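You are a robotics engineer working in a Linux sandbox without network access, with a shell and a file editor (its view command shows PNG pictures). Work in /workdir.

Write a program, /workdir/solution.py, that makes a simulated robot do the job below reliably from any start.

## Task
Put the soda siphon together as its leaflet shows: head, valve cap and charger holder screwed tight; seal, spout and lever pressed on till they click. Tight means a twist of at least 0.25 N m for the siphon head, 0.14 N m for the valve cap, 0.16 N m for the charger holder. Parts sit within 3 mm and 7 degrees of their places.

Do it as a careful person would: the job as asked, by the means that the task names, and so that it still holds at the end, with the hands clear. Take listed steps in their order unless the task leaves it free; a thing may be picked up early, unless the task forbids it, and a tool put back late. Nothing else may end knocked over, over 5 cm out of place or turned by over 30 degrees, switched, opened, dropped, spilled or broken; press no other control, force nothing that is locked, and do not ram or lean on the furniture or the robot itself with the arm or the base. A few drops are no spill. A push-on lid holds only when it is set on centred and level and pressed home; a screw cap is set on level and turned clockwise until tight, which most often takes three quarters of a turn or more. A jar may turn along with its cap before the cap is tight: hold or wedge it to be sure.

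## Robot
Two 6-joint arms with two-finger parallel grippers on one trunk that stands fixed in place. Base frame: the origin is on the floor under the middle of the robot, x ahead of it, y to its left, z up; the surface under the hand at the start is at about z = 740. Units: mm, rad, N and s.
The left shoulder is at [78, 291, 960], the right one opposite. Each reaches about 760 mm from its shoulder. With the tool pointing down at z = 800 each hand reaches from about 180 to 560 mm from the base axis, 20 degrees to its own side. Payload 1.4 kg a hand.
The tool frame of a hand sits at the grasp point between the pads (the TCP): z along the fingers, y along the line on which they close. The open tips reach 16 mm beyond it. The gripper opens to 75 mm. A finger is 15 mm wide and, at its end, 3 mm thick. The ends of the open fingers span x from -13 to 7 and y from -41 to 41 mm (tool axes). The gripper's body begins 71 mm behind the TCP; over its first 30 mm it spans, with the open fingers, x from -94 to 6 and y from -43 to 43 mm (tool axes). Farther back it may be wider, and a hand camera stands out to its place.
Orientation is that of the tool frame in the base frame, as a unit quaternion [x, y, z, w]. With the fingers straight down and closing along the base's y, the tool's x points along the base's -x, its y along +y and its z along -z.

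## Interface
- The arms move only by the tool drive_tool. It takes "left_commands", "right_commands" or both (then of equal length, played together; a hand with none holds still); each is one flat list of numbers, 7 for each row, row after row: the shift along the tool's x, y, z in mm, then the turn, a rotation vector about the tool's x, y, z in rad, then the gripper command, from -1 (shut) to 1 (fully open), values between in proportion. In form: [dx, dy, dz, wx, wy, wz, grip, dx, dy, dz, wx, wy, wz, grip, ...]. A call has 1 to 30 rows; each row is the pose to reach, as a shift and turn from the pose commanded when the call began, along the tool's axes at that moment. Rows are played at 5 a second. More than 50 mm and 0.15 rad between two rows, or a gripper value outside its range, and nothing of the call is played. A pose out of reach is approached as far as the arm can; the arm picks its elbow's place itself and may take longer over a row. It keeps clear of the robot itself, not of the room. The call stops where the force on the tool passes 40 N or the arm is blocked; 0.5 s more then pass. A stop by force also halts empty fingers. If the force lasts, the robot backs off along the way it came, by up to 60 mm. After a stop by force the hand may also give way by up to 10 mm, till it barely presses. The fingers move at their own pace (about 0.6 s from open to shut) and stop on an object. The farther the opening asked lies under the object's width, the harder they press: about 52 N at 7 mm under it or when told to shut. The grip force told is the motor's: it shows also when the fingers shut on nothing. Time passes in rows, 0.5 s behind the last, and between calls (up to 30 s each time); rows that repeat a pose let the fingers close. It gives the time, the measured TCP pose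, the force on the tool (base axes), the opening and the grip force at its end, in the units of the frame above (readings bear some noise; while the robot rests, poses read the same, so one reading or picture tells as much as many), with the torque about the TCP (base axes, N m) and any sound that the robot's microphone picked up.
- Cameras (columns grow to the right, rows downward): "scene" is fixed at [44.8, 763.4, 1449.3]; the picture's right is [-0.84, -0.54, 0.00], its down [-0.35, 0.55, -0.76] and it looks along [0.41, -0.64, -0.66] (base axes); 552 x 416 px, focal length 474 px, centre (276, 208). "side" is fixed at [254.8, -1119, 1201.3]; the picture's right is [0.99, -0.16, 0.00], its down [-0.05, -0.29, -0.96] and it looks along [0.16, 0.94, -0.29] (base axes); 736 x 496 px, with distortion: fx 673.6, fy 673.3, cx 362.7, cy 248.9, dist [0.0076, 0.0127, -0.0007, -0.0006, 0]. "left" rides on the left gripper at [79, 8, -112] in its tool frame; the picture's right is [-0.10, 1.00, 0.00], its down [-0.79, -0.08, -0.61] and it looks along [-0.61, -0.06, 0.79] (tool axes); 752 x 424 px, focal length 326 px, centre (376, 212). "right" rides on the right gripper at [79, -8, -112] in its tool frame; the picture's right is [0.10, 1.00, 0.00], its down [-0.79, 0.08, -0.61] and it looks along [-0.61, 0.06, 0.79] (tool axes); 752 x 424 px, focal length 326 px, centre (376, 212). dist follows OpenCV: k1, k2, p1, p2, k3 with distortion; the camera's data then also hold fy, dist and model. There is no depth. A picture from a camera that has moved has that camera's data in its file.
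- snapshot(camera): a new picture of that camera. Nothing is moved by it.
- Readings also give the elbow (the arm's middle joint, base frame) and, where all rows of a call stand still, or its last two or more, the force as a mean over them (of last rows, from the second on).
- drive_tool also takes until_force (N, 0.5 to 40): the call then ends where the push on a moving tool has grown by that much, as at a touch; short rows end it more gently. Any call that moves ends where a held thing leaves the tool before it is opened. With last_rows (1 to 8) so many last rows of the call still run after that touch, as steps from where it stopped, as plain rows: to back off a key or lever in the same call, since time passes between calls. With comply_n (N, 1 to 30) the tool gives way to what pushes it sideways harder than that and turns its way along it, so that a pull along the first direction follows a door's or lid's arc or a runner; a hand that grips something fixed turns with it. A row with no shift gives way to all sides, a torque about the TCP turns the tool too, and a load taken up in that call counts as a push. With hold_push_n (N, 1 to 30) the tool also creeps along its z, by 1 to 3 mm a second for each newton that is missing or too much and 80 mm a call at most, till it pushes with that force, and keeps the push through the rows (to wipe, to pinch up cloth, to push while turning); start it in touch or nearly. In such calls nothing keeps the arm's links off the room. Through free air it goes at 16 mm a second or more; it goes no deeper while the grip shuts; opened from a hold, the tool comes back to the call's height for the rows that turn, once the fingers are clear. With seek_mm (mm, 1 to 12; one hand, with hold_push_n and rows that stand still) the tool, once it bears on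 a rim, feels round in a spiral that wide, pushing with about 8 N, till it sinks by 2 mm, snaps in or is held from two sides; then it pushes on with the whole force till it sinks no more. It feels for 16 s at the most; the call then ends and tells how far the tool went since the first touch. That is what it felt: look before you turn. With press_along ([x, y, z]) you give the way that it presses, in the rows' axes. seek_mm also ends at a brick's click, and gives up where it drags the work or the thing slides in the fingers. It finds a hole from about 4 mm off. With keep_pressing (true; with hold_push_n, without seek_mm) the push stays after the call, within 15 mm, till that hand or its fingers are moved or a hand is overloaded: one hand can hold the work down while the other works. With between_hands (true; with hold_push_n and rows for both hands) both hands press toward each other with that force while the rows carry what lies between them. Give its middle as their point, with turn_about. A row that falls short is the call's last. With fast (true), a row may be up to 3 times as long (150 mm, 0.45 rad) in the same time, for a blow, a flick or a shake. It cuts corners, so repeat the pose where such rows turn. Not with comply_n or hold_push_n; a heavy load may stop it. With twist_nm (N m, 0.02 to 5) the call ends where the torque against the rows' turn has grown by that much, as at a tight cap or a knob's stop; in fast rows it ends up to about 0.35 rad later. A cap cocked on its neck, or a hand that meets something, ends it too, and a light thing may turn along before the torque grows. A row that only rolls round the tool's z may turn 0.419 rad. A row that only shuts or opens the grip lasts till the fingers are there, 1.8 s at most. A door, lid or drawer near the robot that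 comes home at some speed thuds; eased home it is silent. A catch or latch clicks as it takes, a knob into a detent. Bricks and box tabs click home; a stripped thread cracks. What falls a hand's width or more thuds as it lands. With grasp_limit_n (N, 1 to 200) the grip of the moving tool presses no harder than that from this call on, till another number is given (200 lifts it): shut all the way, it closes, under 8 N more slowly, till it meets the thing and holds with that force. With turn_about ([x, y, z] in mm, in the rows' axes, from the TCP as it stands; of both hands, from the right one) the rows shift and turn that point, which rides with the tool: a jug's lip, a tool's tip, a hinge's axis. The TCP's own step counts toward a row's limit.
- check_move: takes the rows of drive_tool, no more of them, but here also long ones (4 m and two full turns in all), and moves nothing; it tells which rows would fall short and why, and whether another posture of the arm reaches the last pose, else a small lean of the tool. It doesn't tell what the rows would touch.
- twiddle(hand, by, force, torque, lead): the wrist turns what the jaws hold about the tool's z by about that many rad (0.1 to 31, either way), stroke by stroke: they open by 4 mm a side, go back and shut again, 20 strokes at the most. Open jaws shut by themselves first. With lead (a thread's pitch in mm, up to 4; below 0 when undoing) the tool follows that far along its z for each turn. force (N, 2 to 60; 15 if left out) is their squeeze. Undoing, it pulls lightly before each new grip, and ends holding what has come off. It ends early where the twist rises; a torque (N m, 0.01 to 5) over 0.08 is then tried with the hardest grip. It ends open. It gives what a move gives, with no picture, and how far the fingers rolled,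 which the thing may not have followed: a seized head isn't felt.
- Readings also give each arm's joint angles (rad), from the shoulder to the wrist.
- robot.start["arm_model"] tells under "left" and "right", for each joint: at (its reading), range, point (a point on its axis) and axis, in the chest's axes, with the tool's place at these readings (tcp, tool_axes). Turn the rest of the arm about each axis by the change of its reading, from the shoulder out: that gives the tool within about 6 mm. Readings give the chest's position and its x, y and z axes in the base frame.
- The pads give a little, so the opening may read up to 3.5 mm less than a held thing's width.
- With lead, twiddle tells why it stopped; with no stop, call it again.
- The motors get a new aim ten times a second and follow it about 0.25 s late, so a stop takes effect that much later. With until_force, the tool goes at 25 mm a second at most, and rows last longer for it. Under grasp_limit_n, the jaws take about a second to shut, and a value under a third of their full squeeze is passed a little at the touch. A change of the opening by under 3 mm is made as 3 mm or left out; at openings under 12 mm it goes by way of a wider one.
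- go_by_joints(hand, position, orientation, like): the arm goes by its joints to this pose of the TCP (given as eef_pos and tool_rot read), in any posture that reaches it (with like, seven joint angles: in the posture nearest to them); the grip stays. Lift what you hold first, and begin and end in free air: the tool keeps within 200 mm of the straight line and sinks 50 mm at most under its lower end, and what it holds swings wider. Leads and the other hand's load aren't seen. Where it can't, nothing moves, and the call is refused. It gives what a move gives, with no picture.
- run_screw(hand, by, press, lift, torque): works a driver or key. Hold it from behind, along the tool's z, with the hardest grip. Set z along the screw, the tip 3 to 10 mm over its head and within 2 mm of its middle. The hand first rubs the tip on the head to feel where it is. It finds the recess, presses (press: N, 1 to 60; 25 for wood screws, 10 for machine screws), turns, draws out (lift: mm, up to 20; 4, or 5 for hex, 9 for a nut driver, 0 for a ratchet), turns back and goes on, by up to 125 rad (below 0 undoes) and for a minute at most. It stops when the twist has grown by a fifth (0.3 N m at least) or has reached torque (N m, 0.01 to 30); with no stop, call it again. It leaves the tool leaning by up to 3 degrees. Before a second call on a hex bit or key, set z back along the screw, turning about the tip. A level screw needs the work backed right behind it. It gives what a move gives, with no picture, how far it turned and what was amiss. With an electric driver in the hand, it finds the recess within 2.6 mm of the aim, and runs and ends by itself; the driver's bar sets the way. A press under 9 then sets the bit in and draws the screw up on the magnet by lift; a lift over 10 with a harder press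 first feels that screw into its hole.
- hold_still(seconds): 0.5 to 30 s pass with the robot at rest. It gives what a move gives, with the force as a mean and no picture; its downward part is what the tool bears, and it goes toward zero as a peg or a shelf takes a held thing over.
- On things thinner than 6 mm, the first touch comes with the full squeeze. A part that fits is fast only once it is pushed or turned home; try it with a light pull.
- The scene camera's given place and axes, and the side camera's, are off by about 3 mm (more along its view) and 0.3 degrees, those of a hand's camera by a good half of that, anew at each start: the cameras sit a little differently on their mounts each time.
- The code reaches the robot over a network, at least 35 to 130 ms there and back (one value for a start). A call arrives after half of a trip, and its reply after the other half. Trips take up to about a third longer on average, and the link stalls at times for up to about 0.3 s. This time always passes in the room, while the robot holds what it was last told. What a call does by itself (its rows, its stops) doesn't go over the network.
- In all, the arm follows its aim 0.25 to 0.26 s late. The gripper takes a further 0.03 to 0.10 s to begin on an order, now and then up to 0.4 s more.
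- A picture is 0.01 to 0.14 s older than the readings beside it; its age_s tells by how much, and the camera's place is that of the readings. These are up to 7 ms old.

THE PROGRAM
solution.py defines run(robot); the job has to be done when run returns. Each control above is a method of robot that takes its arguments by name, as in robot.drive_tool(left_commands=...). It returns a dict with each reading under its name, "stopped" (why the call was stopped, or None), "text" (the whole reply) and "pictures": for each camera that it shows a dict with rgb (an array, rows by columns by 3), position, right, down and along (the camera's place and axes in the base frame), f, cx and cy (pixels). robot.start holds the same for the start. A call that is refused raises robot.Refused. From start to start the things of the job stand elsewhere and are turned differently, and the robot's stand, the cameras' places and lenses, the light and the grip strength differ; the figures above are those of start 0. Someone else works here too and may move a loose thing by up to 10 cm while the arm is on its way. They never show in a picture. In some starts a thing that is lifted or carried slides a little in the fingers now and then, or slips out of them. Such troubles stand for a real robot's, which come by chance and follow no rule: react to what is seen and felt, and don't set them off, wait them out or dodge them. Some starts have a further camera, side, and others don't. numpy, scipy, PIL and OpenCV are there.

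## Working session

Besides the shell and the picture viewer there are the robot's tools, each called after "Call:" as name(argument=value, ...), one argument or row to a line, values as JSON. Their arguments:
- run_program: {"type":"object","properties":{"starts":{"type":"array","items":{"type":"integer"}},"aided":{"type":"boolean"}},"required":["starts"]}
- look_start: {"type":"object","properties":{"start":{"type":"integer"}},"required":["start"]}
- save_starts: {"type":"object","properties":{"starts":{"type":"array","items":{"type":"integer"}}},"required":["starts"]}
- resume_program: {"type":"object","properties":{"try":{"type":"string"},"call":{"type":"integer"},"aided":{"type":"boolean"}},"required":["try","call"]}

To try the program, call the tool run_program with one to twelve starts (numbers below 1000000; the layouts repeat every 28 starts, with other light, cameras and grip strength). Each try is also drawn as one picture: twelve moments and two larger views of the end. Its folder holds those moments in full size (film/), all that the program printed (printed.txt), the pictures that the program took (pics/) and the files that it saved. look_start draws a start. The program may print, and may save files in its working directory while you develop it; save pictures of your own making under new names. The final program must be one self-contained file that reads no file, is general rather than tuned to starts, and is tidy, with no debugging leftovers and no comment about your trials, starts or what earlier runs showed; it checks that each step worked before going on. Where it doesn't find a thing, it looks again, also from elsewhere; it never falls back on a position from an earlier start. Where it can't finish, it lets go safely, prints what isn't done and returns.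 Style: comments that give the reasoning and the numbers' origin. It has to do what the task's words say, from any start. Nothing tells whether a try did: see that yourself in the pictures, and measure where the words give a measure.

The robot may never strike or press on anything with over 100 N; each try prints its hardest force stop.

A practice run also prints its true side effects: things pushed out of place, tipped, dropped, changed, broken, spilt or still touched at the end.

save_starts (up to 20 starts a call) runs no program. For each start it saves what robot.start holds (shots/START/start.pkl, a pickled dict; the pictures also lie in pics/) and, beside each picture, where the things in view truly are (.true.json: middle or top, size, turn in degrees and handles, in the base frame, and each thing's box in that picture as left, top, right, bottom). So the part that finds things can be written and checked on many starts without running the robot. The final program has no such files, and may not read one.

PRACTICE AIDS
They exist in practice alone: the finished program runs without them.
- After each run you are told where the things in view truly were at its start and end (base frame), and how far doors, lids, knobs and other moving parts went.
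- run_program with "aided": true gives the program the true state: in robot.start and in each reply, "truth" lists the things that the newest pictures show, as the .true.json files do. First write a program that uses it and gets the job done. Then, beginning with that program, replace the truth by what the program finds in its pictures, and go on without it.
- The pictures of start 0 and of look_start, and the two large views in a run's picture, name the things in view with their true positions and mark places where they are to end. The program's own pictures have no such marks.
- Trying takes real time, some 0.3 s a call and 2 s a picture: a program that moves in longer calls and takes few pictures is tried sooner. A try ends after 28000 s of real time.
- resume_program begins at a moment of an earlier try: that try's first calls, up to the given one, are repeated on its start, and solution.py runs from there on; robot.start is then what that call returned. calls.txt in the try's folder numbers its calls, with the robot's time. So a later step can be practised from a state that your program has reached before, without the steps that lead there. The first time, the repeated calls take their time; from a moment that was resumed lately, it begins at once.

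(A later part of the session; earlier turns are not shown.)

```bash
cd /workdir; cat src/e_pictures.py src/f_sight.py
```

```text
# ---------------------------------------------------------------------------
# Pictures: colours, and fitting a shape's edges to them
# ---------------------------------------------------------------------------

# Ranges of hue (degrees), saturation and brightness, with the table taken as white of brightness 1.
# They hold some 90 % of each colour's pixels in ten lightings. Metal and white have no colour to go by.
COLOURS = {
    BLUE: ((208, 232), (0.38, 1), (0.2, 9)), RED: ((-10, 12), (0.45, 1), (0.35, 9)),
    ORANGE: ((14, 34), (0.48, 1), (0.38, 9)), BRASS: ((30, 70), (0.35, 1), (0.15, 1.25)),
    YELLOW: ((38, 62), (0.38, 1), (0.45, 9)), WOOD: ((26, 46), (0.28, 0.7), (0.4, 9)),
    GREEN: ((120, 178), (0.22, 1), (0.12, 9)), BLACK: ((-60, 300), (0, 0.35), (0, 0.58)),
    SLATE: ((180, 240), (0.07, 0.4), (0.3, 1.15)),
}


def sample(image, uv):
    uv = uv.astype(np.float32)
    return cv2.remap(image, uv[..., 0], uv[..., 1], cv2.INTER_LINEAR, borderMode=cv2.BORDER_REPLICATE)


class Picture:
    def __init__(self, data, T):
        self.rgb, self.T = data["rgb"], T
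        self.focus, self.centre = data["f"], np.array([data["cx"], data["cy"]]) - 0.5
        self.size = np.array(self.rgb.shape[1::-1])
        self.smooth = cv2.GaussianBlur(self.rgb.astype(np.float32), (0, 0), 0.6)
        # Edge strength (saturating) times the cosine and sine of twice the edge's direction: summed along
        # an outline it is high for the right edges and averages out in clutter. Hue counts more than brightness.
        grey = self.smooth.mean(axis=2, keepdims=True)
        mixed = grey + 2 * (self.smooth - grey)
        du, dv = cv2.Sobel(mixed, cv2.CV_32F, 1, 0) / 8, cv2.Sobel(mixed, cv2.CV_32F, 0, 1) / 8
        uu, vv, uv = (du * du).mean(axis=2), (dv * dv).mean(axis=2), (du * dv).mean(axis=2)
        weak = (0.025 * (cv2.blur(grey, (7, 7)) + 30)) ** 2
        self.directions = cv2.GaussianBlur(np.dstack([uu - vv, 2 * uv]) / (uu + vv + weak)[..., None], (0, 0), 0.8)
        self.steep = uu + vv > weak
        self.colours, self.lit, self.pale, self.bare = {}, None, None, None

    def balance(self, white):
        """Sorts the pixels by colour, given that of the table."""
        hsv = cv2.cvtColor(self.smooth / np.float32(white), cv2.COLOR_RGB2HSV)
        hsv[..., 0] = (hsv[..., 0] + 60) % 360 - 60
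        self.lit = hsv[..., 2] > 0.55
        # In a shadow wider than any part, brightness counts against that of the shaded table.
        hsv[..., 2] /= np.clip(cv2.morphologyEx(hsv[..., 2], cv2.MORPH_CLOSE, np.ones((91, 91))), 0.15, 1)
        for colour, ranges in COLOURS.items():
            self.colours[colour] = cv2.inRange(hsv, *np.array(ranges, float).T.copy()).astype(np.float32) / 255
        self.pale = (hsv[..., 1] < 0.22) & (hsv[..., 2] > 0.4)
        self.bare = self.pale & ~self.steep

    @property
    def eye(self):
        return self.T[:3, 3]

    def project(self, points):
        seen = (points - self.eye) @ self.T[:3, :3]
        return self.centre + self.focus * seen[..., :2] / np.maximum(seen[..., 2:], 1)

    def rays(self, uv):
        return unit(np.c_[(uv - self.centre) / self.focus, np.ones(len(uv))]) @ self.T[:3, :3].T

    def inside(self, uv, margin=3):
        return ((uv > margin) & (uv < self.size - 1 - margin)).all(axis=-1)

    def on_plane(self, uv, height):
        """Where pixels meet a level plane; far away if they look above it."""
        rays = self.rays(uv)
        return self.eye + rays * (height - self.eye[2]) / np.minimum(rays[:, 2:], -1e-3)

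    def motion(self, T, points):
        """How the pixels of a body's points move with a twist in its frame: points x 2 x 6."""
        to_eye = inv(self.T) @ T
        seen = apply(to_eye, points)
        along = (np.eye(3)[:2] - (seen[:, :2] / seen[:, 2:])[..., None] * UP) @ to_eye[:3, :3]
        along *= self.focus / seen[:, 2:, None]
        return np.concatenate([along, np.cross(points[:, None], along)], axis=2)

    def find_edges(self, uv, normals, reach):
        """For each point the way along its normal to the likeliest edge within reach, and a weight."""
        steps = np.arange(-reach - 1, reach + 1.01, 0.5)
        line = uv[:, None] + steps[:, None] * normals[:, None]
        profile = sum(sample(self.smooth, line + k * normals[:, None, ::-1] * (-1, 1)) for k in (-1, 0, 1)) / 3
        change = profile[:, 2:] - profile[:, :-2]
        strength = np.sqrt(change.mean(axis=2) ** 2 + 4 * change.var(axis=2)) / (profile.mean(axis=(1, 2))[:, None] + 30)
        before, at, after, steps = strength[:, :-2], strength[:, 1:-1], strength[:, 2:], steps[2:-2]
        score = np.sqrt(at) * np.exp(-(steps / reach) ** 2) * ((at > before) & (at >= after))
        best = np.arange(len(uv)), score.argmax(axis=1)
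        way = steps[best[1]] + 0.25 * (before - after)[best] / np.minimum((before - 2 * at + after)[best], -1e-6)
        weight = np.clip((at[best] - 0.012) / 0.04, 0, 1) * (score[best] > 0)
        return np.where(weight > 0, way, 0), weight


class Outline:
    """The edges of a body that a picture should show, with the body's colour to either side of each."""

    def __init__(self, picture, shape, T, others):
        pixel = max(np.linalg.norm(apply(T, shape.middle) - picture.eye), 60) / picture.focus
        points, tangents = shape.edges(T, picture.eye, 2.5 * pixel)
        world = apply(T, points)
        uv = picture.project(world)
        ahead = picture.project(world + 0.1 * tangents @ T[:3, :3].T) - uv
        normals = unit(ahead[:, ::-1] * (-1, 1) + 1e-12)
        keep = picture.inside(uv) & (np.linalg.norm(ahead, axis=1) > 0.02 / pixel)
        points, uv, normals, far = points[keep], uv[keep], normals[keep], np.linalg.norm(world[keep] - picture.eye, axis=1)
        rays = picture.rays(np.vstack([uv, uv - 1.5 * normals, uv + 1.5 * normals, uv - 4 * normals, uv + 4 * normals]))
        depth, colour = (a.reshape(3, -1) for a in shape.cast(T, picture.eye, rays[:3 * len(uv)]))
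        behind, _ = cast(others, picture.eye, rays)
        behind = behind.reshape(5, -1)
        own = depth[0] > far - 0.3
        # Where two solids meet flush there is no edge, and the gripper's creases aren't modelled.
        with np.errstate(invalid="ignore"):
            flush = (colour[1] == colour[2]) & ((np.abs(depth[1] + depth[2] - 2 * far) < 0.4 * pixel) | (colour[1] == ROBOT))
        own &= ~flush & (colour[1:].max(axis=0) > 0)
        keep = own & (behind.min(axis=0) > far - 1.5)
        self.shown = keep.sum() / max(own.sum(), 1) * len(uv) / max(len(world), 1)
        self.points, self.uv, self.normals = points[keep], uv[keep], normals[keep]
        self.sides = (colour[1:] * (depth[1:] < behind[1:3])).T[keep]
        self.outward = (self.sides[:, 0] > 0) * 1.0 - (self.sides[:, 1] > 0)
        self.weight = np.where(self.sides[:, 0] == self.sides[:, 1], 0.5, 1.0)

    def __len__(self):
        return len(self.points)


def agreement(picture, outline, uv, reach):
    """Edge and colour agreement (each up to 1) of an outline at these pixels, for all shifts within reach."""
    def summed(image, at, weights):
        at = np.round(at).astype(int)
        low, span = at.min(axis=0), 2 * reach + 1
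        patch = cv2.warpAffine(image, np.c_[np.eye(2), reach - low], tuple((np.ptp(at, axis=0) + span).tolist()),
                               flags=cv2.INTER_NEAREST)
        u, v = (at - low).T
        windows = np.lib.stride_tricks.sliding_window_view(patch, (span, span), axis=(0, 1))[v, u]
        return np.tensordot(weights.astype(np.float32), windows, weights.ndim)

    (nu, nv), share = outline.normals.T, outline.weight / outline.weight.sum()
    edges = summed(picture.directions, uv, np.c_[nu * nu - nv * nv, 2 * nu * nv] * share[:, None])
    colours = np.zeros_like(edges)
    beside = uv[:, None] + outline.normals[:, None] * np.array([-1.5, 1.5])[:, None]
    for colour in set(outline.sides.ravel()) & set(picture.colours):
        within = outline.sides == colour
        without = ~within & within[:, ::-1]
        weights = (within - without * within.sum() / max(without.sum(), 1)) / np.count_nonzero(outline.sides)
        colours += summed(picture.colours[colour], (beside + without[..., None] * (beside - uv[:, None]))[within | without],
                          weights[within | without])
    return edges, colours


class Fit:
    """The pose near T at which a shape best matches a picture, given the spread of its twist against the camera."""

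    def __init__(self, picture, shape, T, spread, others):
        self.picture, self.shape, self.start, self.others = picture, shape, T, others
        values, vectors = np.linalg.eigh(spread)
        self.root = vectors * np.sqrt(np.maximum(values, 1e-12))
        self.T, self.off, self.edges, self.colour = T, np.zeros(6), 0.0, 0.0
        self.tinted = all(solid.colour in COLOURS for solid in shape.solids)
        self.outline = Outline(picture, shape, T, others)
        if len(self.outline) >= 8:
            self.search()
            self.refine()

    def at(self, off):
        """The pose for an offset told in sigmas."""
        return moved(self.start, self.root @ off)

    def search(self):
        """Tries all likely shifts in the picture, for a few of the likely turns and sizes."""
        motion = self.picture.motion(self.start, self.outline.points) @ self.root
        slide = motion.mean(axis=0)
        _, sizes, ways = np.linalg.svd(slide)
        reach = int(min(3 * sizes[0] + 1, 70))
        _, bends, modes = np.linalg.svd((motion @ ways[2:].T).reshape(-1, 4) / math.sqrt(len(motion)), full_matrices=False)
        counts = np.minimum((bends[:2] * 1.2).astype(int), (6, 2))
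        to_off = slide.T @ np.linalg.inv(slide @ slide.T + 0.1 * np.eye(2))
        offs = np.dstack(np.mgrid[-reach:reach + 1, -reach:reach + 1][::-1]) @ to_off.T
        best = -np.inf
        for steps in np.ndindex(*(2 * counts + 1)):
            bend = (steps - counts) / (counts + 0.5) * 2.7 @ modes[:2] @ ways[2:]
            uv = self.picture.project(apply(self.at(bend), self.outline.points))
            score = sum(agreement(self.picture, self.outline, uv, reach)) - 0.012 * ((offs + bend) ** 2).sum(axis=2)
            if score.max() > best:
                best, self.off = score.max(), bend + offs[np.unravel_index(score.argmax(), score.shape)]

    def refine(self):
        """Robust least squares on the edges nearby. Leaves the measurement as information and pull."""
        picture, nuisance = self.picture, np.zeros(3)
        for step, reach in enumerate((3.5, 3, 2.5, 2, 1.5, 1.5)):
            self.T = self.at(self.off)
            if step in (0, 3):
                self.outline = outline = Outline(picture, self.shape, self.T, self.others)
                if len(outline) < 8:
                    return
            # Blur and light widen an outline by some 0.25 px and shift it by some 0.1 px, all its points alike.
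            extra = np.c_[0.25 * outline.outward, 0.1 * outline.normals]
            uv = picture.project(apply(self.T, outline.points)) + outline.normals * (extra @ nuisance)[:, None]
            way, found = picture.find_edges(uv, outline.normals, reach)
            # Neighbouring points err alike, so an outline counts as 40 points of 0.3 px at the most.
            weight = outline.weight * found / (1 + (2.5 * way / reach) ** 2) ** 2 * min(1, 40 / len(uv)) / 0.3 ** 2
            J = np.c_[(picture.motion(self.T, outline.points) * outline.normals[..., None]).sum(axis=1), extra]
            A = J.T @ (J * weight[:, None])
            b = J.T @ (weight * way) + A @ np.r_[self.root @ self.off, nuisance]
            out = A[:6, 6:] @ np.linalg.inv(A[6:, 6:] + np.eye(3))
            self.information, self.pull = A[:6, :6] - out @ A[6:, :6], b[:6] - out @ b[6:]
            self.off = np.linalg.solve(self.root.T @ self.information @ self.root + np.eye(6), self.root.T @ self.pull)
            nuisance = np.linalg.solve(A[6:, 6:] + np.eye(3), b[6:] - A[6:, :6] @ self.root @ self.off)
        self.T = self.at(self.off)
        self.edges = np.average(found * (np.abs(way) < 0.9), weights=outline.weight)
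        self.colour = float(agreement(picture, outline, uv, 0)[1][0, 0])

    def apart(self):
        """The share of bare table just outside the outline."""
        outline = self.outline
        around = (outline.uv + 4 * outline.normals * outline.outward[:, None])[outline.outward != 0]
        around = around[np.isinf(self.shape.cast(self.T, self.picture.eye, self.picture.rays(around))[0])]
        u, v = np.clip(around, 0, self.picture.size - 1).astype(int).T
        return self.picture.bare[v, u].sum() / max(len(u), 1)


# ---------------------------------------------------------------------------
# Finding things on the table and following them
# ---------------------------------------------------------------------------

# The colour that leads to each thing (None: any small patch of edges). Things are sought in this order,
# the unmistakable ones first, so that they are accounted for when the plain ones are sought.
CUES = {"head": GREEN, "collar": BLUE, "gasket": RED, "block": WOOD, "riser": YELLOW, "holder": GREEN,
        "bottle": BLACK, "seal": ORANGE, "cap": BLACK, "lever": BLACK, "piston": BRASS, "sleeve": None,
        "charger": SLATE, "spout": None, "spring": None}
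PLAIN = {"bottle", "sleeve", "charger", "spout", "spring"}


def level_frame(name, T):
    """The base's axes at a thing's middle."""
    return pose(apply(T, SHAPES[name].middle))


def resting_spread(name, T, mm, degrees):
    """The spread of a thing that may have slid and turned on the table."""
    flat = abs(T[2, 2]) > 0.99
    A = adjoint(inv(T) @ level_frame(name, T))
    return A @ np.diag(sigmas((mm, mm, 0.05 if flat else 0.25), (*[0.05 if flat else 0.5] * 2, degrees)) ** 2) @ A.T


class Sight(Belief):
    def __init__(self):
        super().__init__()
        self.opening = dict.fromkeys(SIDE, OPEN)
        self.whites = {hand: [] for hand in SIDE}
        self.strayed = set(CUES)  # things that haven't been found yet, or weren't where they should be

    def placed(self):
        return [name for name in self.things() if self.root(name) not in self.strayed and name not in self.strayed]

    def bodies(self, *but):
        return ([(SHAPES[name], self.pose(name)) for name in self.placed() if name not in but]
                + [body for hand in SIDE if hand not in but for body in gripper(hand, self.pose(hand), self.opening[hand])])

    def state(self):
        return {hand: (self.read[hand], self.q[hand], self.opening[hand]) for hand in SIDE}

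    def restore(self, state):
        for hand, (T, q, self.opening[hand]) in state.items():
            self.note(hand, T, q)

    def develop(self, hand, data):
        """A picture with the state of the arms it was taken in."""
        picture = Picture(data, self.pose(hand + " eye"))
        picture.hand, picture.state = hand, self.state()
        uv = np.mgrid[4:picture.size[0]:12, 4:picture.size[1]:12].reshape(2, -1).T
        # The table is the bright, nearly grey surface within reach.
        rgb, far = picture.smooth[uv[:, 1], uv[:, 0]], np.linalg.norm(picture.on_plane(uv, TABLE)[:, :2], axis=1)
        grey = rgb[(far < 720) & (rgb.min(axis=1) > 0.7 * rgb.max(axis=1)) & (rgb.max(axis=1) > 100)]
        if len(grey) > 150 or not self.whites[hand]:
            self.whites[hand].append(np.median(grey if len(grey) else rgb, axis=0))
        picture.balance(np.median(self.whites[hand], axis=0))
        return picture

    def recall(self, picture):
        """Goes back to the moment of a picture; gives the name of its camera."""
        self.restore(picture.state)
        picture.T = self.pose(picture.hand + " eye")
        return picture.hand + " eye"

    def see_fingers(self, picture):
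        """Learns how the camera sits on its hand."""
        for side in (-1, 1):
            eye, hand = self.recall(picture), picture.hand
            T = self.pose(hand) @ shift(y=side * self.opening[hand] / 2)
            H = self.relative(hand, eye, T)
            fit = Fit(picture, FINGERTIPS[side], T, H @ self.P @ H.T, [])
            if fit.edges > 0.6:
                self.learn(H, fit.information / 4, fit.pull / 4)

    def unsettle(self, name, share=1.0):
        """Admits that a thing may have moved a little: slid or swung between the pads, or slid on the table."""
        root = self.root(name)
        if root in SIDE:
            self.loosen(name, share * sigmas((1, 0.1, 1), (0.3, 2, 0.3)), self.pose(root) @ shift(z=10))
        else:
            self.loosen(root, share * sigmas((1, 1, 0), (0, 0, 1)), level_frame(root, self.pose(root)))

    def match(self, picture, name, slack=0.0):
        """Fits a thing to a picture, with so many mm more doubt than is known of."""
        T, H = self.pose(name), self.relative(name, self.recall(picture))
        A = adjoint(pose(SHAPES[name].middle))
        spread = H @ self.P @ H.T + A @ np.diag(sigmas(slack, slack / 3) ** 2) @ A.T
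        fit = Fit(picture, SHAPES[name], T, spread, self.bodies(name))
        fit.good = (fit.edges > 0.5 and fit.outline.shown > 0.25 and fit.off @ fit.off < 30
                    and (fit.colour > 0.2 or not fit.tinted or name in PLAIN))
        return fit, H

    def see(self, picture, wanted, others=True):
        """Learns from the things in a picture. Tells of each in view whether it was where it should be.

        Plain things are easily mistaken, so they count only if they are wanted; those get a wider search too.
        """
        seen = {}
        for name in [name for name in CUES if name in self.placed() and (name in wanted or (others and name not in PLAIN))]:
            fit, H = self.match(picture, name)
            if name in wanted and fit.edges < 0.75 and fit.outline.shown > 0.35:
                wide, _ = self.match(picture, name, 4.0)
                if wide.good and wide.edges > fit.edges + 0.1:
                    self.loosen(picture.hand, sigmas(3, 0.5))
                    self.unsettle(name, 3)
                    fit, H = self.match(picture, name)
            if fit.good and (name in wanted or fit.outline.shown > 0.5):
                self.learn(H, fit.information, fit.pull)
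                seen[name] = True
            elif fit.outline.shown > 0.6 and len(fit.outline) >= 16:
                seen[name] = False
        return seen

    def leads(self, picture, name):
        """Places on the table that are worth a try for a thing, each with how far off it may be."""
        shape, cue = SHAPES[name], CUES[name]
        mask = picture.colours[cue] > 0 if cue else picture.steep
        v, u = np.nonzero(mask[::2, ::2])
        x, y, _ = picture.on_plane(2 * np.c_[u, v], TABLE + 10).T
        u, v = (a[(x > 130) & (x < 900) & (np.abs(y) < 720)] for a in (u, v))
        free = np.isinf(cast(self.bodies(name), picture.eye, picture.rays(2 * np.c_[u, v]))[0])
        mask = np.zeros(mask[::2, ::2].shape, np.uint8)
        mask[v[free], u[free]] = 1
        _, _, boxes, middles = cv2.connectedComponentsWithStats(cv2.dilate(mask, np.ones((2, 2), np.uint8)))
        leads = []
        for (left, top, width, height, area), uv in zip(boxes[1:], 2 * middles[1:] - 1):
            around = picture.bare[max(2 * top - 8, 0):2 * (top + height) + 6, max(2 * left - 8, 0):2 * (left + width) + 6]
            rim = np.r_[around[0], around[-1], around[:, 0], around[:, -1]].mean()
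            size = 44 if name == "bottle" else shape.radius
            at = picture.on_plane(uv[None], TABLE + (6 if name == "bottle" else min(shape.middle[2], 15)))[0]
            across = 2 * math.hypot(width, height) * np.linalg.norm(at - picture.eye) / picture.focus
            if area >= 7 and rim > 0.3 and 0.6 * size < across < 4.5 * size + 10:
                leads.append((at[:2], 0.35 * size + 2))
        return leads

    def guesses(self, picture, name):
        """The poses of a thing that one picture suggests."""
        self.recall(picture)
        shape, others, fits = SHAPES[name], self.bodies(name), []
        for at, doubt in self.leads(picture, name):
            tried = []
            for tilt in RESTS[name]:
                fixed = name in ROUND and tilt % 180 == 0
                for degrees in [0] if fixed else range(0, 360, 10 if shape.radius > 60 else 20):
                    T = resting(name, tilt, *at, degrees)
                    outline = Outline(picture, shape, T, others if shape.radius > 90 else [])
                    if len(outline) >= 8 and outline.shown > 0.4:
                        reach = int(2 * doubt * picture.focus / np.linalg.norm(T[:3, 3] - picture.eye))
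                        tried.append((sum(agreement(picture, outline, outline.uv, min(reach, 70))).max(), T))
            for score, T in sorted(tried, key=lambda entry: -entry[0])[:2]:
                if score > 0.25:
                    fits.append(Fit(picture, shape, T, resting_spread(name, T, doubt, 7), others))
        fits = [fit for fit in fits if fit.edges > 0.5 and fit.outline.shown > 0.4]
        return [fit.T for fit in sorted(fits, key=lambda fit: -self.evidence(name, fit))[:2] if self.evidence(name, fit) > 0]

    def evidence(self, name, fit):
        """How much a fit speaks for (above zero) or against a thing being there."""
        if len(fit.outline) < 8:
            return 0.0
        apart = 1 if name == "bottle" else min(fit.apart() / 0.6, 1)
        colour = min(fit.colour / 0.4, 1) if fit.tinted else 1
        return (fit.edges * apart * max(colour, 0) - 0.45) * fit.outline.shown

    def find(self, pictures):
        """Seeks the strayed things in some pictures, and keeps for each the guess that all of them support best."""
        now = self.state()
        for name in [name for name in CUES if name in self.strayed and name not in self.parent.values()]:
            found, first = self.likeliest(name, pictures)
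            if found is not None:
                self.add(name, None, found, resting_spread(name, found, 12, 4))
                self.strayed.remove(name)
                for picture in sorted(pictures, key=lambda picture: picture is not first):
                    self.see(picture, [name], False)
        self.restore(now)

    def likeliest(self, name, pictures):
        """The best guess at a thing's pose and the picture that it came from, or two Nones."""
        best, found, first = 0.15, None, None
        for source in pictures:
            for T in self.guesses(source, name):
                if found is not None and np.abs(gap(T, found) / sigmas(3, 5)).max() < 1:
                    continue
                spread, total = resting_spread(name, T, 3, 3) + self.spread(self.recall(source), None, T), 0
                for picture in pictures:
                    doubt = spread + self.spread(self.recall(picture), None, T)
                    total += self.evidence(name, Fit(picture, SHAPES[name], T, doubt, self.bodies()))
                # A part is nearly always in its usual rest.
                total *= 1 if abs(T[2, 2] - math.cos(math.radians(RESTS[name][0]))) < 0.3 else 0.75
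                if total > best:
                    best, found, first = total, T, source
            if best > 1:
                break
        return found, first

    def find_siphon(self, pictures):
        """Finds the bottle with the parts on it near its last place, turned any way: first roughly, then closely."""
        now, T = self.state(), self.pose("bottle")
        parts = [name for name in self.things() if self.root(name) == "bottle"]
        siphon = Assembly([(SHAPES[name], inv(T) @ self.pose(name)) for name in parts])
        for step, doubt in ((45, 25), (15, 6)):
            fits = np.array([[Fit(picture, siphon, start, self.spread(self.recall(picture), None, start)
                                  + resting_spread("bottle", start, doubt, 6), self.bodies()) for picture in pictures]
                             for start in T @ spins(step if "head" in parts else 360)])
            scores = np.array([[fit.edges * fit.colour * fit.outline.shown for fit in row] for row in fits])
            best = scores.sum(axis=1).argmax()
            T = fits[best, scores[best].argmax()].T
            T = resting("bottle", 0, *T[:2, 3], heading(T[:3, 0]))
        if scores[best].max() > 0.15:
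            self.add("bottle", None, T, resting_spread("bottle", T, 5, 4))
            self.strayed.remove("bottle")
            for picture in pictures:
                self.see(picture, {"bottle", "head"} & set(parts))
        self.restore(now)

    def find_swing(self, name, pictures):
        """Finds which way a part points that is loose on its pin. A mere fit would be content with its socket."""
        start, swings, scores = self.local[name], np.arange(-48, 49, 6), []
        self.loosen(name, sigmas(0.1, (1.5, 1.5, 3)))
        for degrees in swings:
            self.local[name] = start @ turn("z", degrees)
            fits = [self.match(picture, name)[0] for picture in pictures]
            scores.append(sum((fit.edges - 0.55) * len(fit.outline) for fit in fits) - abs(degrees) / 8)
        self.local[name] = start @ turn("z", swings[np.argmax(scores)])

    def find_leaflet(self, pictures):
        """Places the leaflet where all pictures show a sheet full of print with a plain margin round it."""
        now, printed = self.state(), []
        for picture in pictures:
            self.recall(picture)
            uv = np.mgrid[0:picture.size[1]:4, 0:picture.size[0]:4][::-1]
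            depth, _ = cast(self.bodies("leaflet"), picture.eye, picture.rays(uv.reshape(2, -1).T))
            hidden = cv2.dilate(np.isfinite(depth).reshape(uv.shape[1:]).astype(np.uint8), np.ones((5, 5)))
            busy = cv2.blur(picture.steep.astype(np.float32), (15, 15))[::4, ::4]
            printed.append((np.minimum(busy / 0.4, 1) - 0.5) * (hidden == 0))
        up, across = np.mgrid[-0.15:1.16:0.1, -255:256:30].reshape(2, -1)
        sheet, sign = np.c_[134 * up, across, 265 * up], np.where((np.abs(across) < 210) & (up > 0) & (up < 1), 1, -1)
        best = 0
        for steps in (np.mgrid[450:876:25, -500:501:40, -60:61:10], np.mgrid[-24:25:6, -40:41:8, -8:9:2]):
            places = best + steps.reshape(3, -1).T
            points = np.array([apply(shift(x, y, TABLE) @ turn("z", a), sheet) for x, y, a in places])
            votes = sum(sample(image, picture.project(points) / 4) for picture, image in zip(pictures, printed)) @ sign
            best = places[votes.argmax()]
        # The blur makes the sheet look larger, and so some 15 mm nearer, than it is.
        self.add("leaflet", None, shift(*best[:2], TABLE) @ turn("z", best[2]) @ shift(x=15), np.zeros((6, 6)))
        self.restore(now)
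```

```bash
cd /workdir; cat src/g_motion.py
```

```text
# ---------------------------------------------------------------------------
# Keeping clear of things, and moving
# ---------------------------------------------------------------------------

class Trouble(Exception):
    """A step didn't go as it should. The caller makes things safe and tries again."""


BALL = unit(Shape(box(ROBOT, (-1, 1), (-1, 1), (-1, 1)), step=0.6).skin)
LEVERS = np.array([750, 700, 500, 300, 230, 150])  # the most that a point of the hand moves per rad of each joint
NEAR, FAR = 14.0, 50.0  # clearance beyond this doesn't matter to a hand at work, and to one on its way


@functools.cache
def hand_points(hand, opening, coarse):
    """Points over a hand and the margin that each needs: none at the fingertips, 6 mm from the palm back."""
    points = np.vstack([apply(T, shape.skin) for shape, T in gripper(hand, pose(), opening)])
    tips = points[:, 2] > -25
    points = np.vstack([thinned(points[tips], 6 if coarse else 2.5), thinned(points[~tips], 14 if coarse else 10)])
    return points, np.interp(points[:, 2], (-70, -15), (6, 0))


class Room:
    """All that one arm and its load have to keep clear of, as a cloud of points."""

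    def __init__(self, sight, hand, *but):
        self.sight, self.hand, other = sight, hand, OTHER[hand]
        names = [name for name in sight.things() if name not in but]
        clouds = {name: apply(sight.pose(name), SHAPES[name].skin) for name in names}
        load = [clouds.pop(name) for name in names if sight.root(name) == hand]
        self.load = thinned(apply(inv(sight.pose(hand)), np.vstack(load)), 5) if load else np.zeros((0, 3))
        if other not in but:
            clouds[other] = np.vstack([apply(sight.pose(other), hand_points(other, round(sight.opening[other]), False)[0])]
                                      + [middle + radius * BALL for middle, radius in zip(*limbs(other, sight.q[other]))])
        self.tree = cKDTree(np.vstack([TRUNK.skin, *clouds.values()]))

    def clearance(self, T, q, opening, travelling=False):
        """The least distance to anything. The table and the load count only for a travelling arm."""
        (points, margins), (middles, radii) = hand_points(self.hand, round(opening), travelling), limbs(self.hand, q)
        if travelling:
            points, margins = np.vstack([points, self.load]), np.r_[margins, np.zeros(len(self.load))]
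        points = apply(T, points)
        above = min(points[:, 2].min(), (middles[:, 2] - radii).min()) - self.sight.floor
        far = FAR if travelling else NEAR
        return min((self.tree.query(points, distance_upper_bound=far + 6)[0] - margins).min(), far,
                   (self.tree.query(middles)[0] - radii).min(), above / 2 if travelling else far * (above > 0.7))

    def clearance_at(self, q):
        T = self.sight.corrected(self.hand, chain(self.hand, q)[0], error_terms(self.hand, q))
        return self.clearance(T, q, self.sight.opening[self.hand], True)

    def route(self, start, end):
        """Joint angles to pass through on a short way that keeps 20 mm clear, less only near its ends."""
        ends = [(q, self.clearance_at(q) - 1.5) for q in (start, end)]

        def slack(q):
            return self.clearance_at(q) - min(20, *[spare + 0.05 * np.abs(q - at) @ LEVERS for at, spare in ends])

        def passable(a, b):
            way, length = 0, np.abs(b - a) @ LEVERS + 1e-6
            while way < length:
                spare = slack(a + (b - a) * way / length)
                if spare < 0:
                    return False
                way += spare + 8
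            return True

        nodes, known, chance = [start, end], {}, self.sight.chance
        for q, up, back in itertools.product((start, end), (0, 60, 140), (0, 70)):
            nodes.append(joints(self.hand, shift(z=up) @ chain(self.hand, q)[0] @ shift(z=-back)))
        for _ in range(8):
            nodes[2:] = [q for q in np.clip(nodes[2:], JOINT_LOW + 0.06, JOINT_HIGH - 0.06)
                         if q[2] > FOREARM_BEND + 0.15 and chain(self.hand, q)[0][0, 3] > 170 and slack(q) > 0]
            cost = np.linalg.norm((np.array(nodes)[:, None] - nodes) * LEVERS, axis=2) + 80
            while True:
                total, before = dijkstra(cost, indices=1, return_predecessors=True)
                if np.isinf(total[0]):
                    break
                path = [0]
                while path[-1] != 1:
                    path.append(before[path[-1]])
                for i, j in zip(path, path[1:]):
                    key = frozenset((nodes[i].tobytes(), nodes[j].tobytes()))
                    if key not in known:
                        known[key] = passable(nodes[i], nodes[j])
                    if not known[key]:
                        cost[i, j] = cost[j, i] = np.inf
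                        break
                else:
                    return [nodes[i] for i in path]
            nodes += [start + (end - start) * chance.random() + chance.normal(0, 0.4, 6) for _ in range(20)]
        raise Trouble(f"there is no clear way for the {self.hand} arm")


class Arms(Sight):
    """Moves the hands to where they are truly wanted, as far as the arms' errors are known."""

    def __init__(self, robot):
        super().__init__()
        self.robot, self.grip, self.chance = robot, dict.fromkeys(SIDE, OPEN), np.random.default_rng(0)
        self.force = {hand: np.zeros(3) for hand in SIDE}  # what each hand is made to push with
        self.floor = TABLE + 185  # till the table has been seen, the bottle may stand anywhere
        self.take(robot.start)

    def take(self, reply):
        self.last = reply
        for hand in SIDE:
            T = pose(reply[hand + "_eef_pos"], Rotation.from_quat(reply[hand + "_tool_rot"]).as_matrix())
            self.note(hand, T, np.delete(reply[hand + "_joint angles"], 2))
            self.opening[hand] = reply[hand + "_gripper_width"]
        return reply

    def snap(self, hand):
        return self.develop(hand, self.robot.snapshot(camera=hand)["pictures"][hand])

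    def play(self, hand, readings, force=None, **options):
        """Sends the tool through poses as it reads them, and changes its push to a force on the way.

        The poses count from the present reading, so a sag or a push stays.
        """
        forces = np.linspace(self.force[hand], self.force[hand] if force is None else force, len(readings) + 1)
        sent, *goals = [leading(hand, T, push) for T, push in zip([self.read[hand], *readings], forces)]
        grip = 2 * self.grip[hand] / OPEN - 1
        rows = [float(value) for T in inv(sent) @ goals for value in (*T[:3, 3], *rotvec(T), grip)]
        reply = self.take(self.robot.drive_tool(**{hand + "_commands": rows}, **options))
        # After a stop the robot commands the pose that it reads, which ends any push.
        self.force[hand] = forces[-1] * (not reply["stopped"])
        return reply

    def bear(self, hand, force):
        """Pushes with a force on what the hand touches or holds."""
        return self.play(hand, [self.read[hand]] * (2 + int(np.linalg.norm(force - self.force[hand]) / 3)), force)

    def follow(self, hand, way, pace):
        """Follows a way (from 0..1 to a reading) at so many mm a row, easing in and out; nothing may stop it."""
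        marks = [way(share) for share in np.linspace(0, 1, 9)]
        steps = np.array([gap(a, b) for a, b in zip(marks, marks[1:])]).reshape(-1, 2, 3)
        count = int(8 * (np.linalg.norm(steps, axis=2) / (pace, 0.0028 * pace)).max() * np.pi / 2) + 1
        shares = np.r_[(1 - np.cos(np.linspace(0, np.pi, count + 1)[1:])) / 2, 1]
        for part in np.array_split(shares, len(shares) // 24 + 1):
            if self.play(hand, [way(share) for share in part])["stopped"]:
                raise Trouble(f"the {hand} arm was stopped")
            # The soft wrist may be held back by centimetres without a stop, and has to be eased off then.
            short = gap(self.read[hand], way(part[-1]))[:3]
            if np.linalg.norm(short) > 25:
                self.step(hand, -1.4 * short, 10)
                raise Trouble(f"the {hand} arm was held back")

    def slide(self, hand, goal, pace=20.0):
        """Moves the tool along a straight line."""
        start = self.pose(hand)
        if min(leeway(self.posture(hand, blend(start, goal, share))) for share in (0.5, 1)) < -0.03:
            raise Trouble(f"the {hand} arm can't reach where it should")
        self.follow(hand, lambda share: self.reading_for(hand, blend(start, goal, share)), pace)

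    def withdraw(self, hand, far):
        """Draws the tool straight back, as much of the way as the arm can."""
        goals = self.pose(hand) @ np.array([shift(z=-back) for back in np.linspace(0, far, 8)])
        self.slide(hand, goals[np.cumprod(leeway(self.posture(hand, goals[1:])) > -0.015).sum()])

    def step(self, hand, way, pace=3.0, **options):
        """Shifts the tool from where it was last sent, without turning it."""
        count = min(int(np.linalg.norm(way) / pace) + 1, 28)
        shares = [*np.arange(1, count + 1) / count, 1]
        return self.play(hand, [pose(share * np.array(way)) @ self.read[hand] for share in shares], **options)

    def spin(self, hand, middle, degrees, **options):
        """Turns the tool clockwise about an upright axis; tells how far it went."""
        start = self.pose(hand)
        self.play(hand, [self.reading_for(hand, pose(middle) @ turn("z", -a) @ pose(-middle) @ start)
                         for a in np.linspace(0, degrees, int(abs(degrees) / 6) + 2)[1:]], **options)
        return -math.degrees(gap(start, self.pose(hand))[5])

    def settle(self, hand, goal, point=(0, 0, 12), within=0.5):
        """Brings a point of the tool near its goal.

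        Friction lets each move land some 0.4 mm off by chance, so only a share of each miss is made up for.
        """
        for _ in range(6):
            miss = apply(goal, point) - apply(self.pose(hand), point)
            if np.linalg.norm(miss * (1, 1, 0.6)) < within:
                break
            self.step(hand, miss * np.interp(np.linalg.norm(miss), (1, 3), (0.5, 0.9)))

    def travel(self, hand, goal):
        """Takes the tool to a goal by a way that is clear."""
        end = joints(hand, self.reading_for(hand, goal))
        if leeway(end) < -0.02:
            raise Trouble(f"the {hand} arm can't reach where it should")
        path = Room(self, hand).route(joints(hand, self.read[hand]), end)
        for b in path[1:]:
            a = joints(hand, self.read[hand])
            self.follow(hand, lambda share: chain(hand, a + (b - a) * share)[0], 40.0)

    def fingers(self, hand, opening, **options):
        self.grip[hand] = min(opening, OPEN)
        self.play(hand, [self.read[hand]] * 3, **options)
```

```bash
cd /workdir; cat src/h_plans.py
```

```text
# ---------------------------------------------------------------------------
# Where each part goes, and how to hold it on the way
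# ---------------------------------------------------------------------------

@dataclass
class Seat:
    parent: str
    T: np.ndarray  # the fitted part's pose on its parent
    entry: float  # how far above that it first meets anything
    rim: float = -99.0  # the height on the fitted part that fingers have to stay above
    loose: float = 0.0  # how far above its place it stands till it is screwed or pressed home


SEATS = {
    "collar": Seat("bottle", shift(z=158), 27),
    "sleeve": Seat("bottle", shift(z=129.1), 55.9, 55.9),
    "riser": Seat("bottle", shift(z=17), 171, 171),
    "gasket": Seat("bottle", shift(z=191.9), 6.5, -2),
    "head": Seat("bottle", shift(z=171), 27, loose=9),
    "piston": Seat("head", shift(z=40), 22, 22),
    "spring": Seat("head", shift(z=47.5), 28.5, 14.5),
    "cap": Seat("head", shift(z=52), 12, loose=5),
    "spout": Seat("head", pose(SPOUT_PIN) @ shift(z=38.5) @ turn("z", 180), 11.5, -0.5, 3),
    "seal": Seat("head", pose(INLET) @ shift(z=39), 8.7, 7.7, 3),
    "charger": Seat("head", pose(INLET) @ shift(z=40), 9),
    "holder": Seat("head", pose(INLET) @ shift(z=39.3), 64, loose=6),
    "lever": Seat("head", pose(LEVER_PIN) @ shift(z=38.5) @ turn("z", -90), 11.5, -0.5, 3),
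}


@dataclass
class Hold:
    """A place where a part can be gripped."""
    frame: np.ndarray  # on the part, midway between the pads; they close along its y
    width: float
    round: bool = True  # whether they may as well close along any other line square to its z
    cost: float = 0.0


HOLDS = {
    "bottle": [Hold(shift(z=175), 34.2)],
    "collar": [Hold(shift(z=6), 56), Hold(shift(z=9), 56, cost=0.5)],
    "sleeve": [Hold(shift(z=57.4), 34.8), Hold(shift(z=46), 24.6, cost=1)],
    "riser": [Hold(shift(z=171.3), 31.6), Hold(shift(z=148), 7.8, cost=1)],
    "gasket": [Hold(shift(z=5), 34), Hold(shift(z=7), 34, cost=0.5)],
    "head": [Hold(shift(z=52), 22.4)],
    "piston": [Hold(shift(z=31), 4.8), Hold(shift(z=17), 4.8, cost=1)],
    "spring": [Hold(shift(z=9.5), 11.6)],
    "cap": [Hold(shift(z=9), 32)],
    "spout": [Hold(shift(z=10), 15.4)],
    "seal": [Hold(shift(z=10), 19)],
    "charger": [Hold(shift(z=46), 17.6)],
    "holder": [Hold(shift(z=48), 29.6)],
    "lever": [Hold(shift(z=38), 15.8), Hold(shift(z=20), 15.8), Hold(shift(62, 0, 40.6) @ turn("x", 90), 6.4, False, 1)],
}

PLAY = 7.0  # between each open finger and the part
BACK = 45.0  # the straight approach to a grasp
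HOVER = 10.0  # above a part's entry, where the way through free air ends
SPINS = ROUND | {"head"}  # these may be set down turned any way about their own axis


@dataclass
class Grasp:
    hand: str
    T: np.ndarray  # the tool's pose on the part
    hold: Hold
    cost: float = 0.0

    @property
    def opening(self):
        return min(self.hold.width + 2 * PLAY, OPEN)


@dataclass
class Family:
    """Grasps between which a held part changes by no more than a spin that doesn't matter."""
    hold: Hold
    cost: float
    poses: np.ndarray


@functools.cache
def families(name):
    """All grasps in which the fingers meet a part only where they should."""
    found, (heights, backs, thick) = [], np.array(FINGER_SECTIONS[::-1]).T
    for hold, lean, depth in itertools.product(HOLDS[name], range(-170, 181, 10), (9, 6, 3.5)):
        poses = (hold.frame @ spins(10 if hold.round else 180) @ turn("y", -lean) @ DOWN @ shift(-1, 0, depth - 16))
        tried = poses[:1] if name in ROUND else poses
        x, y, z = np.moveaxis((SHAPES[name].skin - tried[:, None, :3, 3]) @ tried[:, :3, :3], -1, 0)
        between = (x < 7) & (z < 17) & (x > np.interp(z, heights, backs) - 1)
        out = np.abs(y) - hold.width / 2
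        bad = (between & (out > 0.5) & (out < PLAY + np.interp(z, heights, thick) + 3)) | ((z < -60) & (x < 15) & (x > -105))
        poses = poses[np.broadcast_to(~bad.any(axis=1), len(poses))]
        found += [Family(hold, hold.cost + (9 - depth) / 5, group)
                  for group in ([poses] if name in SPINS else poses[:, None]) if len(group)]
    return found


@functools.cache
def spins(step):
    return np.array([turn("z", degrees) for degrees in range(0, 360, step)])


def strain(q, margin=0.05):
    """The cost of postures so near a limit of the arm."""
    spare = leeway(q)
    return np.where(spare < margin, np.inf, 25 * np.maximum(0.35 - spare, 0) ** 2)


def crowding(clearance, margin=2.5):
    return np.inf if clearance < margin else (NEAR - clearance) ** 2 / 60


def cheapest(costs, further, tries):
    """The least sum of a cost and a further one that is slow to reckon, and its index; None if all are infinite.

    It gives up after so many tries once something will do, else after five times as many.
    """
    best, chosen = np.inf, None
    for count, index in enumerate(np.argsort(costs)):
        if costs[index] >= best or count >= tries * (5 if chosen is None else 1):
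            break
        cost = costs[index] + further(index)
        if cost < best:
            best, chosen = cost, index
    return best, chosen


def release_height(name, T, width):
    """How far above its seat a part has to be let go, so that the fingers stay off the rim."""
    points = apply(T, hand_points("left", round(width), False)[0])
    lowest = points[np.linalg.norm(points[:, :2], axis=1) < 22, 2].min(initial=999)
    return max(SEATS[name].rim + 1 - lowest, SEATS[name].loose)


class Station:
    """A pose in which a part is taken or left, with what that costs in each of some families of grasps.

    A subclass tells which poses the tool passes through there, and what else speaks against a grasp.
    A plan keeps full margins; once the part is in hand, a small share of them has to do.
    """

    def __init__(self, planner, rooms, name, T, kinds, share=1.0):
        self.planner, self.rooms, self.name, self.T, self.kinds, self.known = planner, rooms, name, T, kinds, {}
        self.share = share
        self.starts = np.cumsum([0] + [len(family.poses) for family in kinds])
        self.poses = np.concatenate([family.poses for family in kinds])
        bias = self.bias() + np.repeat(planner.whim(len(kinds)), np.diff(self.starts))
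        fine, self.costs = np.isfinite(bias), {hand: bias.copy() for hand in rooms}
        way = self.way(fine)
        for hand, costs in self.costs.items():
            costs[fine] += strain(planner.posture(hand, way), 0.07 * share - 0.02).max(axis=0, initial=0)
        self.rough = np.array([np.minimum.reduceat(costs, self.starts[:-1]) for costs in self.costs.values()])

    def best(self, hand, kind):
        """The cost and the tool's pose on the part for the best of a family, the things around allowed for."""
        def further(index):
            clearance = NEAR
            for T in self.way([self.starts[kind] + index])[:, 0]:
                opening = min(self.kinds[kind].hold.width + 2 * self.play, OPEN)
                clearance = min(clearance, self.rooms[hand].clearance(T, self.planner.posture(hand, T), opening))
                if clearance < 2.5 * self.share:
                    break
            return crowding(clearance, 2.5 * self.share)

        if (hand, kind) not in self.known:
            cost, index = cheapest(self.costs[hand][self.starts[kind]:self.starts[kind + 1]], further, 4)
            self.known[hand, kind] = cost, None if index is None else self.kinds[kind].poses[index]
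        return self.known[hand, kind]


class OnTable(Station):
    play = PLAY

    def bias(self):
        """Best are fingers that point down and close on a level line."""
        tools = self.T @ self.poses
        slant, down = np.abs(tools[:, 2, 1]), -tools[:, 2, 2]
        tips = tools[:, 2] @ (6, 0, 16, 1)
        fine = (down > 0.25 * self.share) & (slant < 0.7 - 0.1 * self.share) & (tips > TABLE + 0.7 * self.share)
        return np.where(fine, 3 * slant + 2 * (1 - down), np.inf)

    def way(self, which):
        tools = self.T @ self.poses[which]
        return np.array([tools, tools @ shift(z=-BACK / 2), tools @ shift(z=-BACK), shift(z=25) @ tools])


class OnSeat(Station):
    play = 3.0

    def bias(self):
        self.low = np.repeat([release_height(self.name, family.poses[0], family.hold.width) for family in self.kinds],
                             np.diff(self.starts))
        return np.where(self.low <= SEATS[self.name].entry - 1 - 2 * self.share, self.low / 15, np.inf)

    def way(self, which):
        tools, entry = self.T @ self.poses[which], SEATS[self.name].entry
        low = tools.copy()
        low[:, 2, 3] += self.low[which] + 3
        return np.array([low, low @ shift(z=-15), low @ shift(z=-35), shift(z=entry / 2 + HOVER) @ tools,
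                         shift(z=entry + HOVER) @ tools])


def rough_transfer(start, end):
    """Hands by families: the cost of taking a part from one station to another, the things around left aside."""
    return start.rough + end.rough + [family.cost for family in start.kinds]


def transfer(start, end):
    """The best grasp that takes a part from one station to another, or None."""
    hands, count = list(start.rooms), len(start.kinds)

    def further(index):
        row, kind = divmod(index, count)
        there = end.best(hands[row], kind)[0] - end.rough[row, kind]
        return there if np.isinf(there) else there + start.best(hands[row], kind)[0] - start.rough[row, kind]

    cost, index = cheapest(rough_transfer(start, end).ravel(), further, 30)
    if index is not None:
        hand, kind = hands[index // count], index % count
        return Grasp(hand, start.best(hand, kind)[1], start.kinds[kind].hold, cost)


class Planner(Arms):
    def __init__(self, robot):
        super().__init__(robot)
        self.setbacks = 0

    def whim(self, count):
        """Costs by chance, which grow with each setback in a step, so that what failed isn't just repeated."""
        return 0.5 * max(self.setbacks - 1, 0) * self.chance.random(count)

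    def seat(self, name):
        return self.pose(SEATS[name].parent) @ SEATS[name].T

    def height(self, name):
        """How far a part is above its seat."""
        return (inv(self.seat(name)) @ self.pose(name))[2, 3]

    def rooms(self, *but):
        """What each arm has to keep clear of while the other is parked."""
        return {hand: Room(self, hand, OTHER[hand], *but) for hand in SIDE}

    def free_spots(self, name, radius):
        """Places on bare table with room for a thing, well apart, the best first."""
        things = cKDTree(np.vstack([apply(self.pose(other), SHAPES[other].skin)[:, :2]
                                    for other in self.things() if self.root(other) != name]))
        spots = np.mgrid[250:520:10, -400:401:10].reshape(2, -1).T
        free = things.query(spots)[0] - radius
        costs = np.maximum(65 - free, 0) ** 2 / 900
        costs += np.linalg.norm((spots - (320 if name == "bottle" else 390, 0)) * (1, 0.8), axis=1) / 40
        if name == "bottle":
            # Up at the head, the fingers can point down only within 385 mm of a shoulder.
            costs += np.maximum(np.linalg.norm(np.abs(spots) - shoulder("left")[:2], axis=1) - 370, 0) / 15
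        costs[free < 15] = np.inf
        while np.isfinite(costs).any():
            spot = spots[costs.argmin()]
            bare = self.is_table(spot, radius + 25)
            costs[np.linalg.norm(spots - spot, axis=1) < (90 if bare else 15)] = np.inf
            if bare:
                yield spot

    def is_table(self, spot, radius):
        """Whether the survey showed bare table all round a spot."""
        points = apply(shift(*spot, TABLE), spins(20)[:, :3, 0] * radius)
        votes, now = np.zeros(len(points)), self.state()
        for picture in self.album:
            self.recall(picture)
            uv = picture.project(points)
            shown = picture.inside(uv) & np.isinf(cast(picture.bodies, picture.eye, picture.rays(uv))[0])
            votes += shown * (sample(picture.pale.astype(np.float32), uv[None])[0] - 0.5)
        self.restore(now)
        return (votes >= 0).all()

    def plan(self, name):
        """The grasp in which to lift a part, and the station to set it down at first if no good grasp also fits it."""
        rooms, kinds = self.rooms(), families(name)
        here, seat = OnTable(self, rooms, name, self.pose(name), kinds), OnSeat(self, rooms, name, self.seat(name), kinds)
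        direct = transfer(here, seat)
        if direct and direct.cost < 6:
            return direct, None
        rooms, radius = self.rooms(name), SHAPES[name].radius
        stops = [OnTable(self, rooms, name, resting(name, tilt, *spot, degrees), kinds)
                 for spot in itertools.islice(self.free_spots(name, radius), 5) for tilt in SETTLED[name]
                 for degrees in ([0] if name in SPINS and tilt % 180 == 0 else range(0, 360, 30))]

        def further(index):
            legs = transfer(here, stops[index]), transfer(stops[index], seat)
            return sum(leg.cost if leg else np.inf for leg in legs) - rough[index]

        rough = np.array([rough_transfer(here, stop).min() + rough_transfer(stop, seat).min() for stop in stops])
        cost, index = cheapest(rough, further, 6)
        # Setting a part down on the way has to be worth it.
        if index is None or (direct and direct.cost < cost / 2 + 3):
            return direct, None
        return transfer(here, stops[index]), stops[index]

    def viewpoint(self, hand, spot, radius, across=None):
        """A pose from which a hand's camera sees a spot well, at a wide angle to another line of sight if given."""
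        others, wide = self.bodies(hand), max(radius - 35, 0) / 3  # a large thing is seen from farther off
        targets = spot + np.mgrid[-1:2, -1:2, -1:2].reshape(3, -1).T * (radius / 2, radius / 2, 5)
        # The spot is put in the upper half of the picture, which the fingers leave free.
        fars, holds = zip(*[(far, shift(z=-far) @ turn("z", roll) @ turn("x", -up) @ turn("y", aside)
                             @ inv(camera_mount(hand))) for far in np.array((150, 190, 240, 310)) + 9 * wide
                            for roll in range(0, 360, 30) for aside, up in ((0, 18), (-28, 14), (28, 14))])
        poses, costs = [], []
        for around, down in itertools.product(range(0, 360, 15), (20, 35, 50, 65)):
            sight = turn("z", around) @ turn("y", 90 + down)
            rays = targets - (spot - 200 * sight[:3, 2])
            depth, _ = cast(others, spot - 200 * sight[:3, 2], unit(rays))
            cost = 5 * np.mean(depth < np.linalg.norm(rays, axis=1) - 2 * radius) + abs(down - 35) / 60
            if across is not None:
                cost += 3 * (unit(across[:2]) @ unit(sight[:2, 2])) ** 2
            poses.extend(pose(spot) @ sight @ holds)
            costs.extend(cost + np.array(fars) / 80)
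        room, postures = Room(self, hand), self.posture(hand, np.array(poses))

        def further(index):
            clearance = room.clearance(poses[index], postures[index], OPEN, True) - wide
            return np.inf if clearance < 18 else max(35 - clearance, 0) / 20

        index = cheapest(costs + strain(postures) + self.whim(len(costs)), further, 200)[1]
        return None if index is None else poses[index]
```

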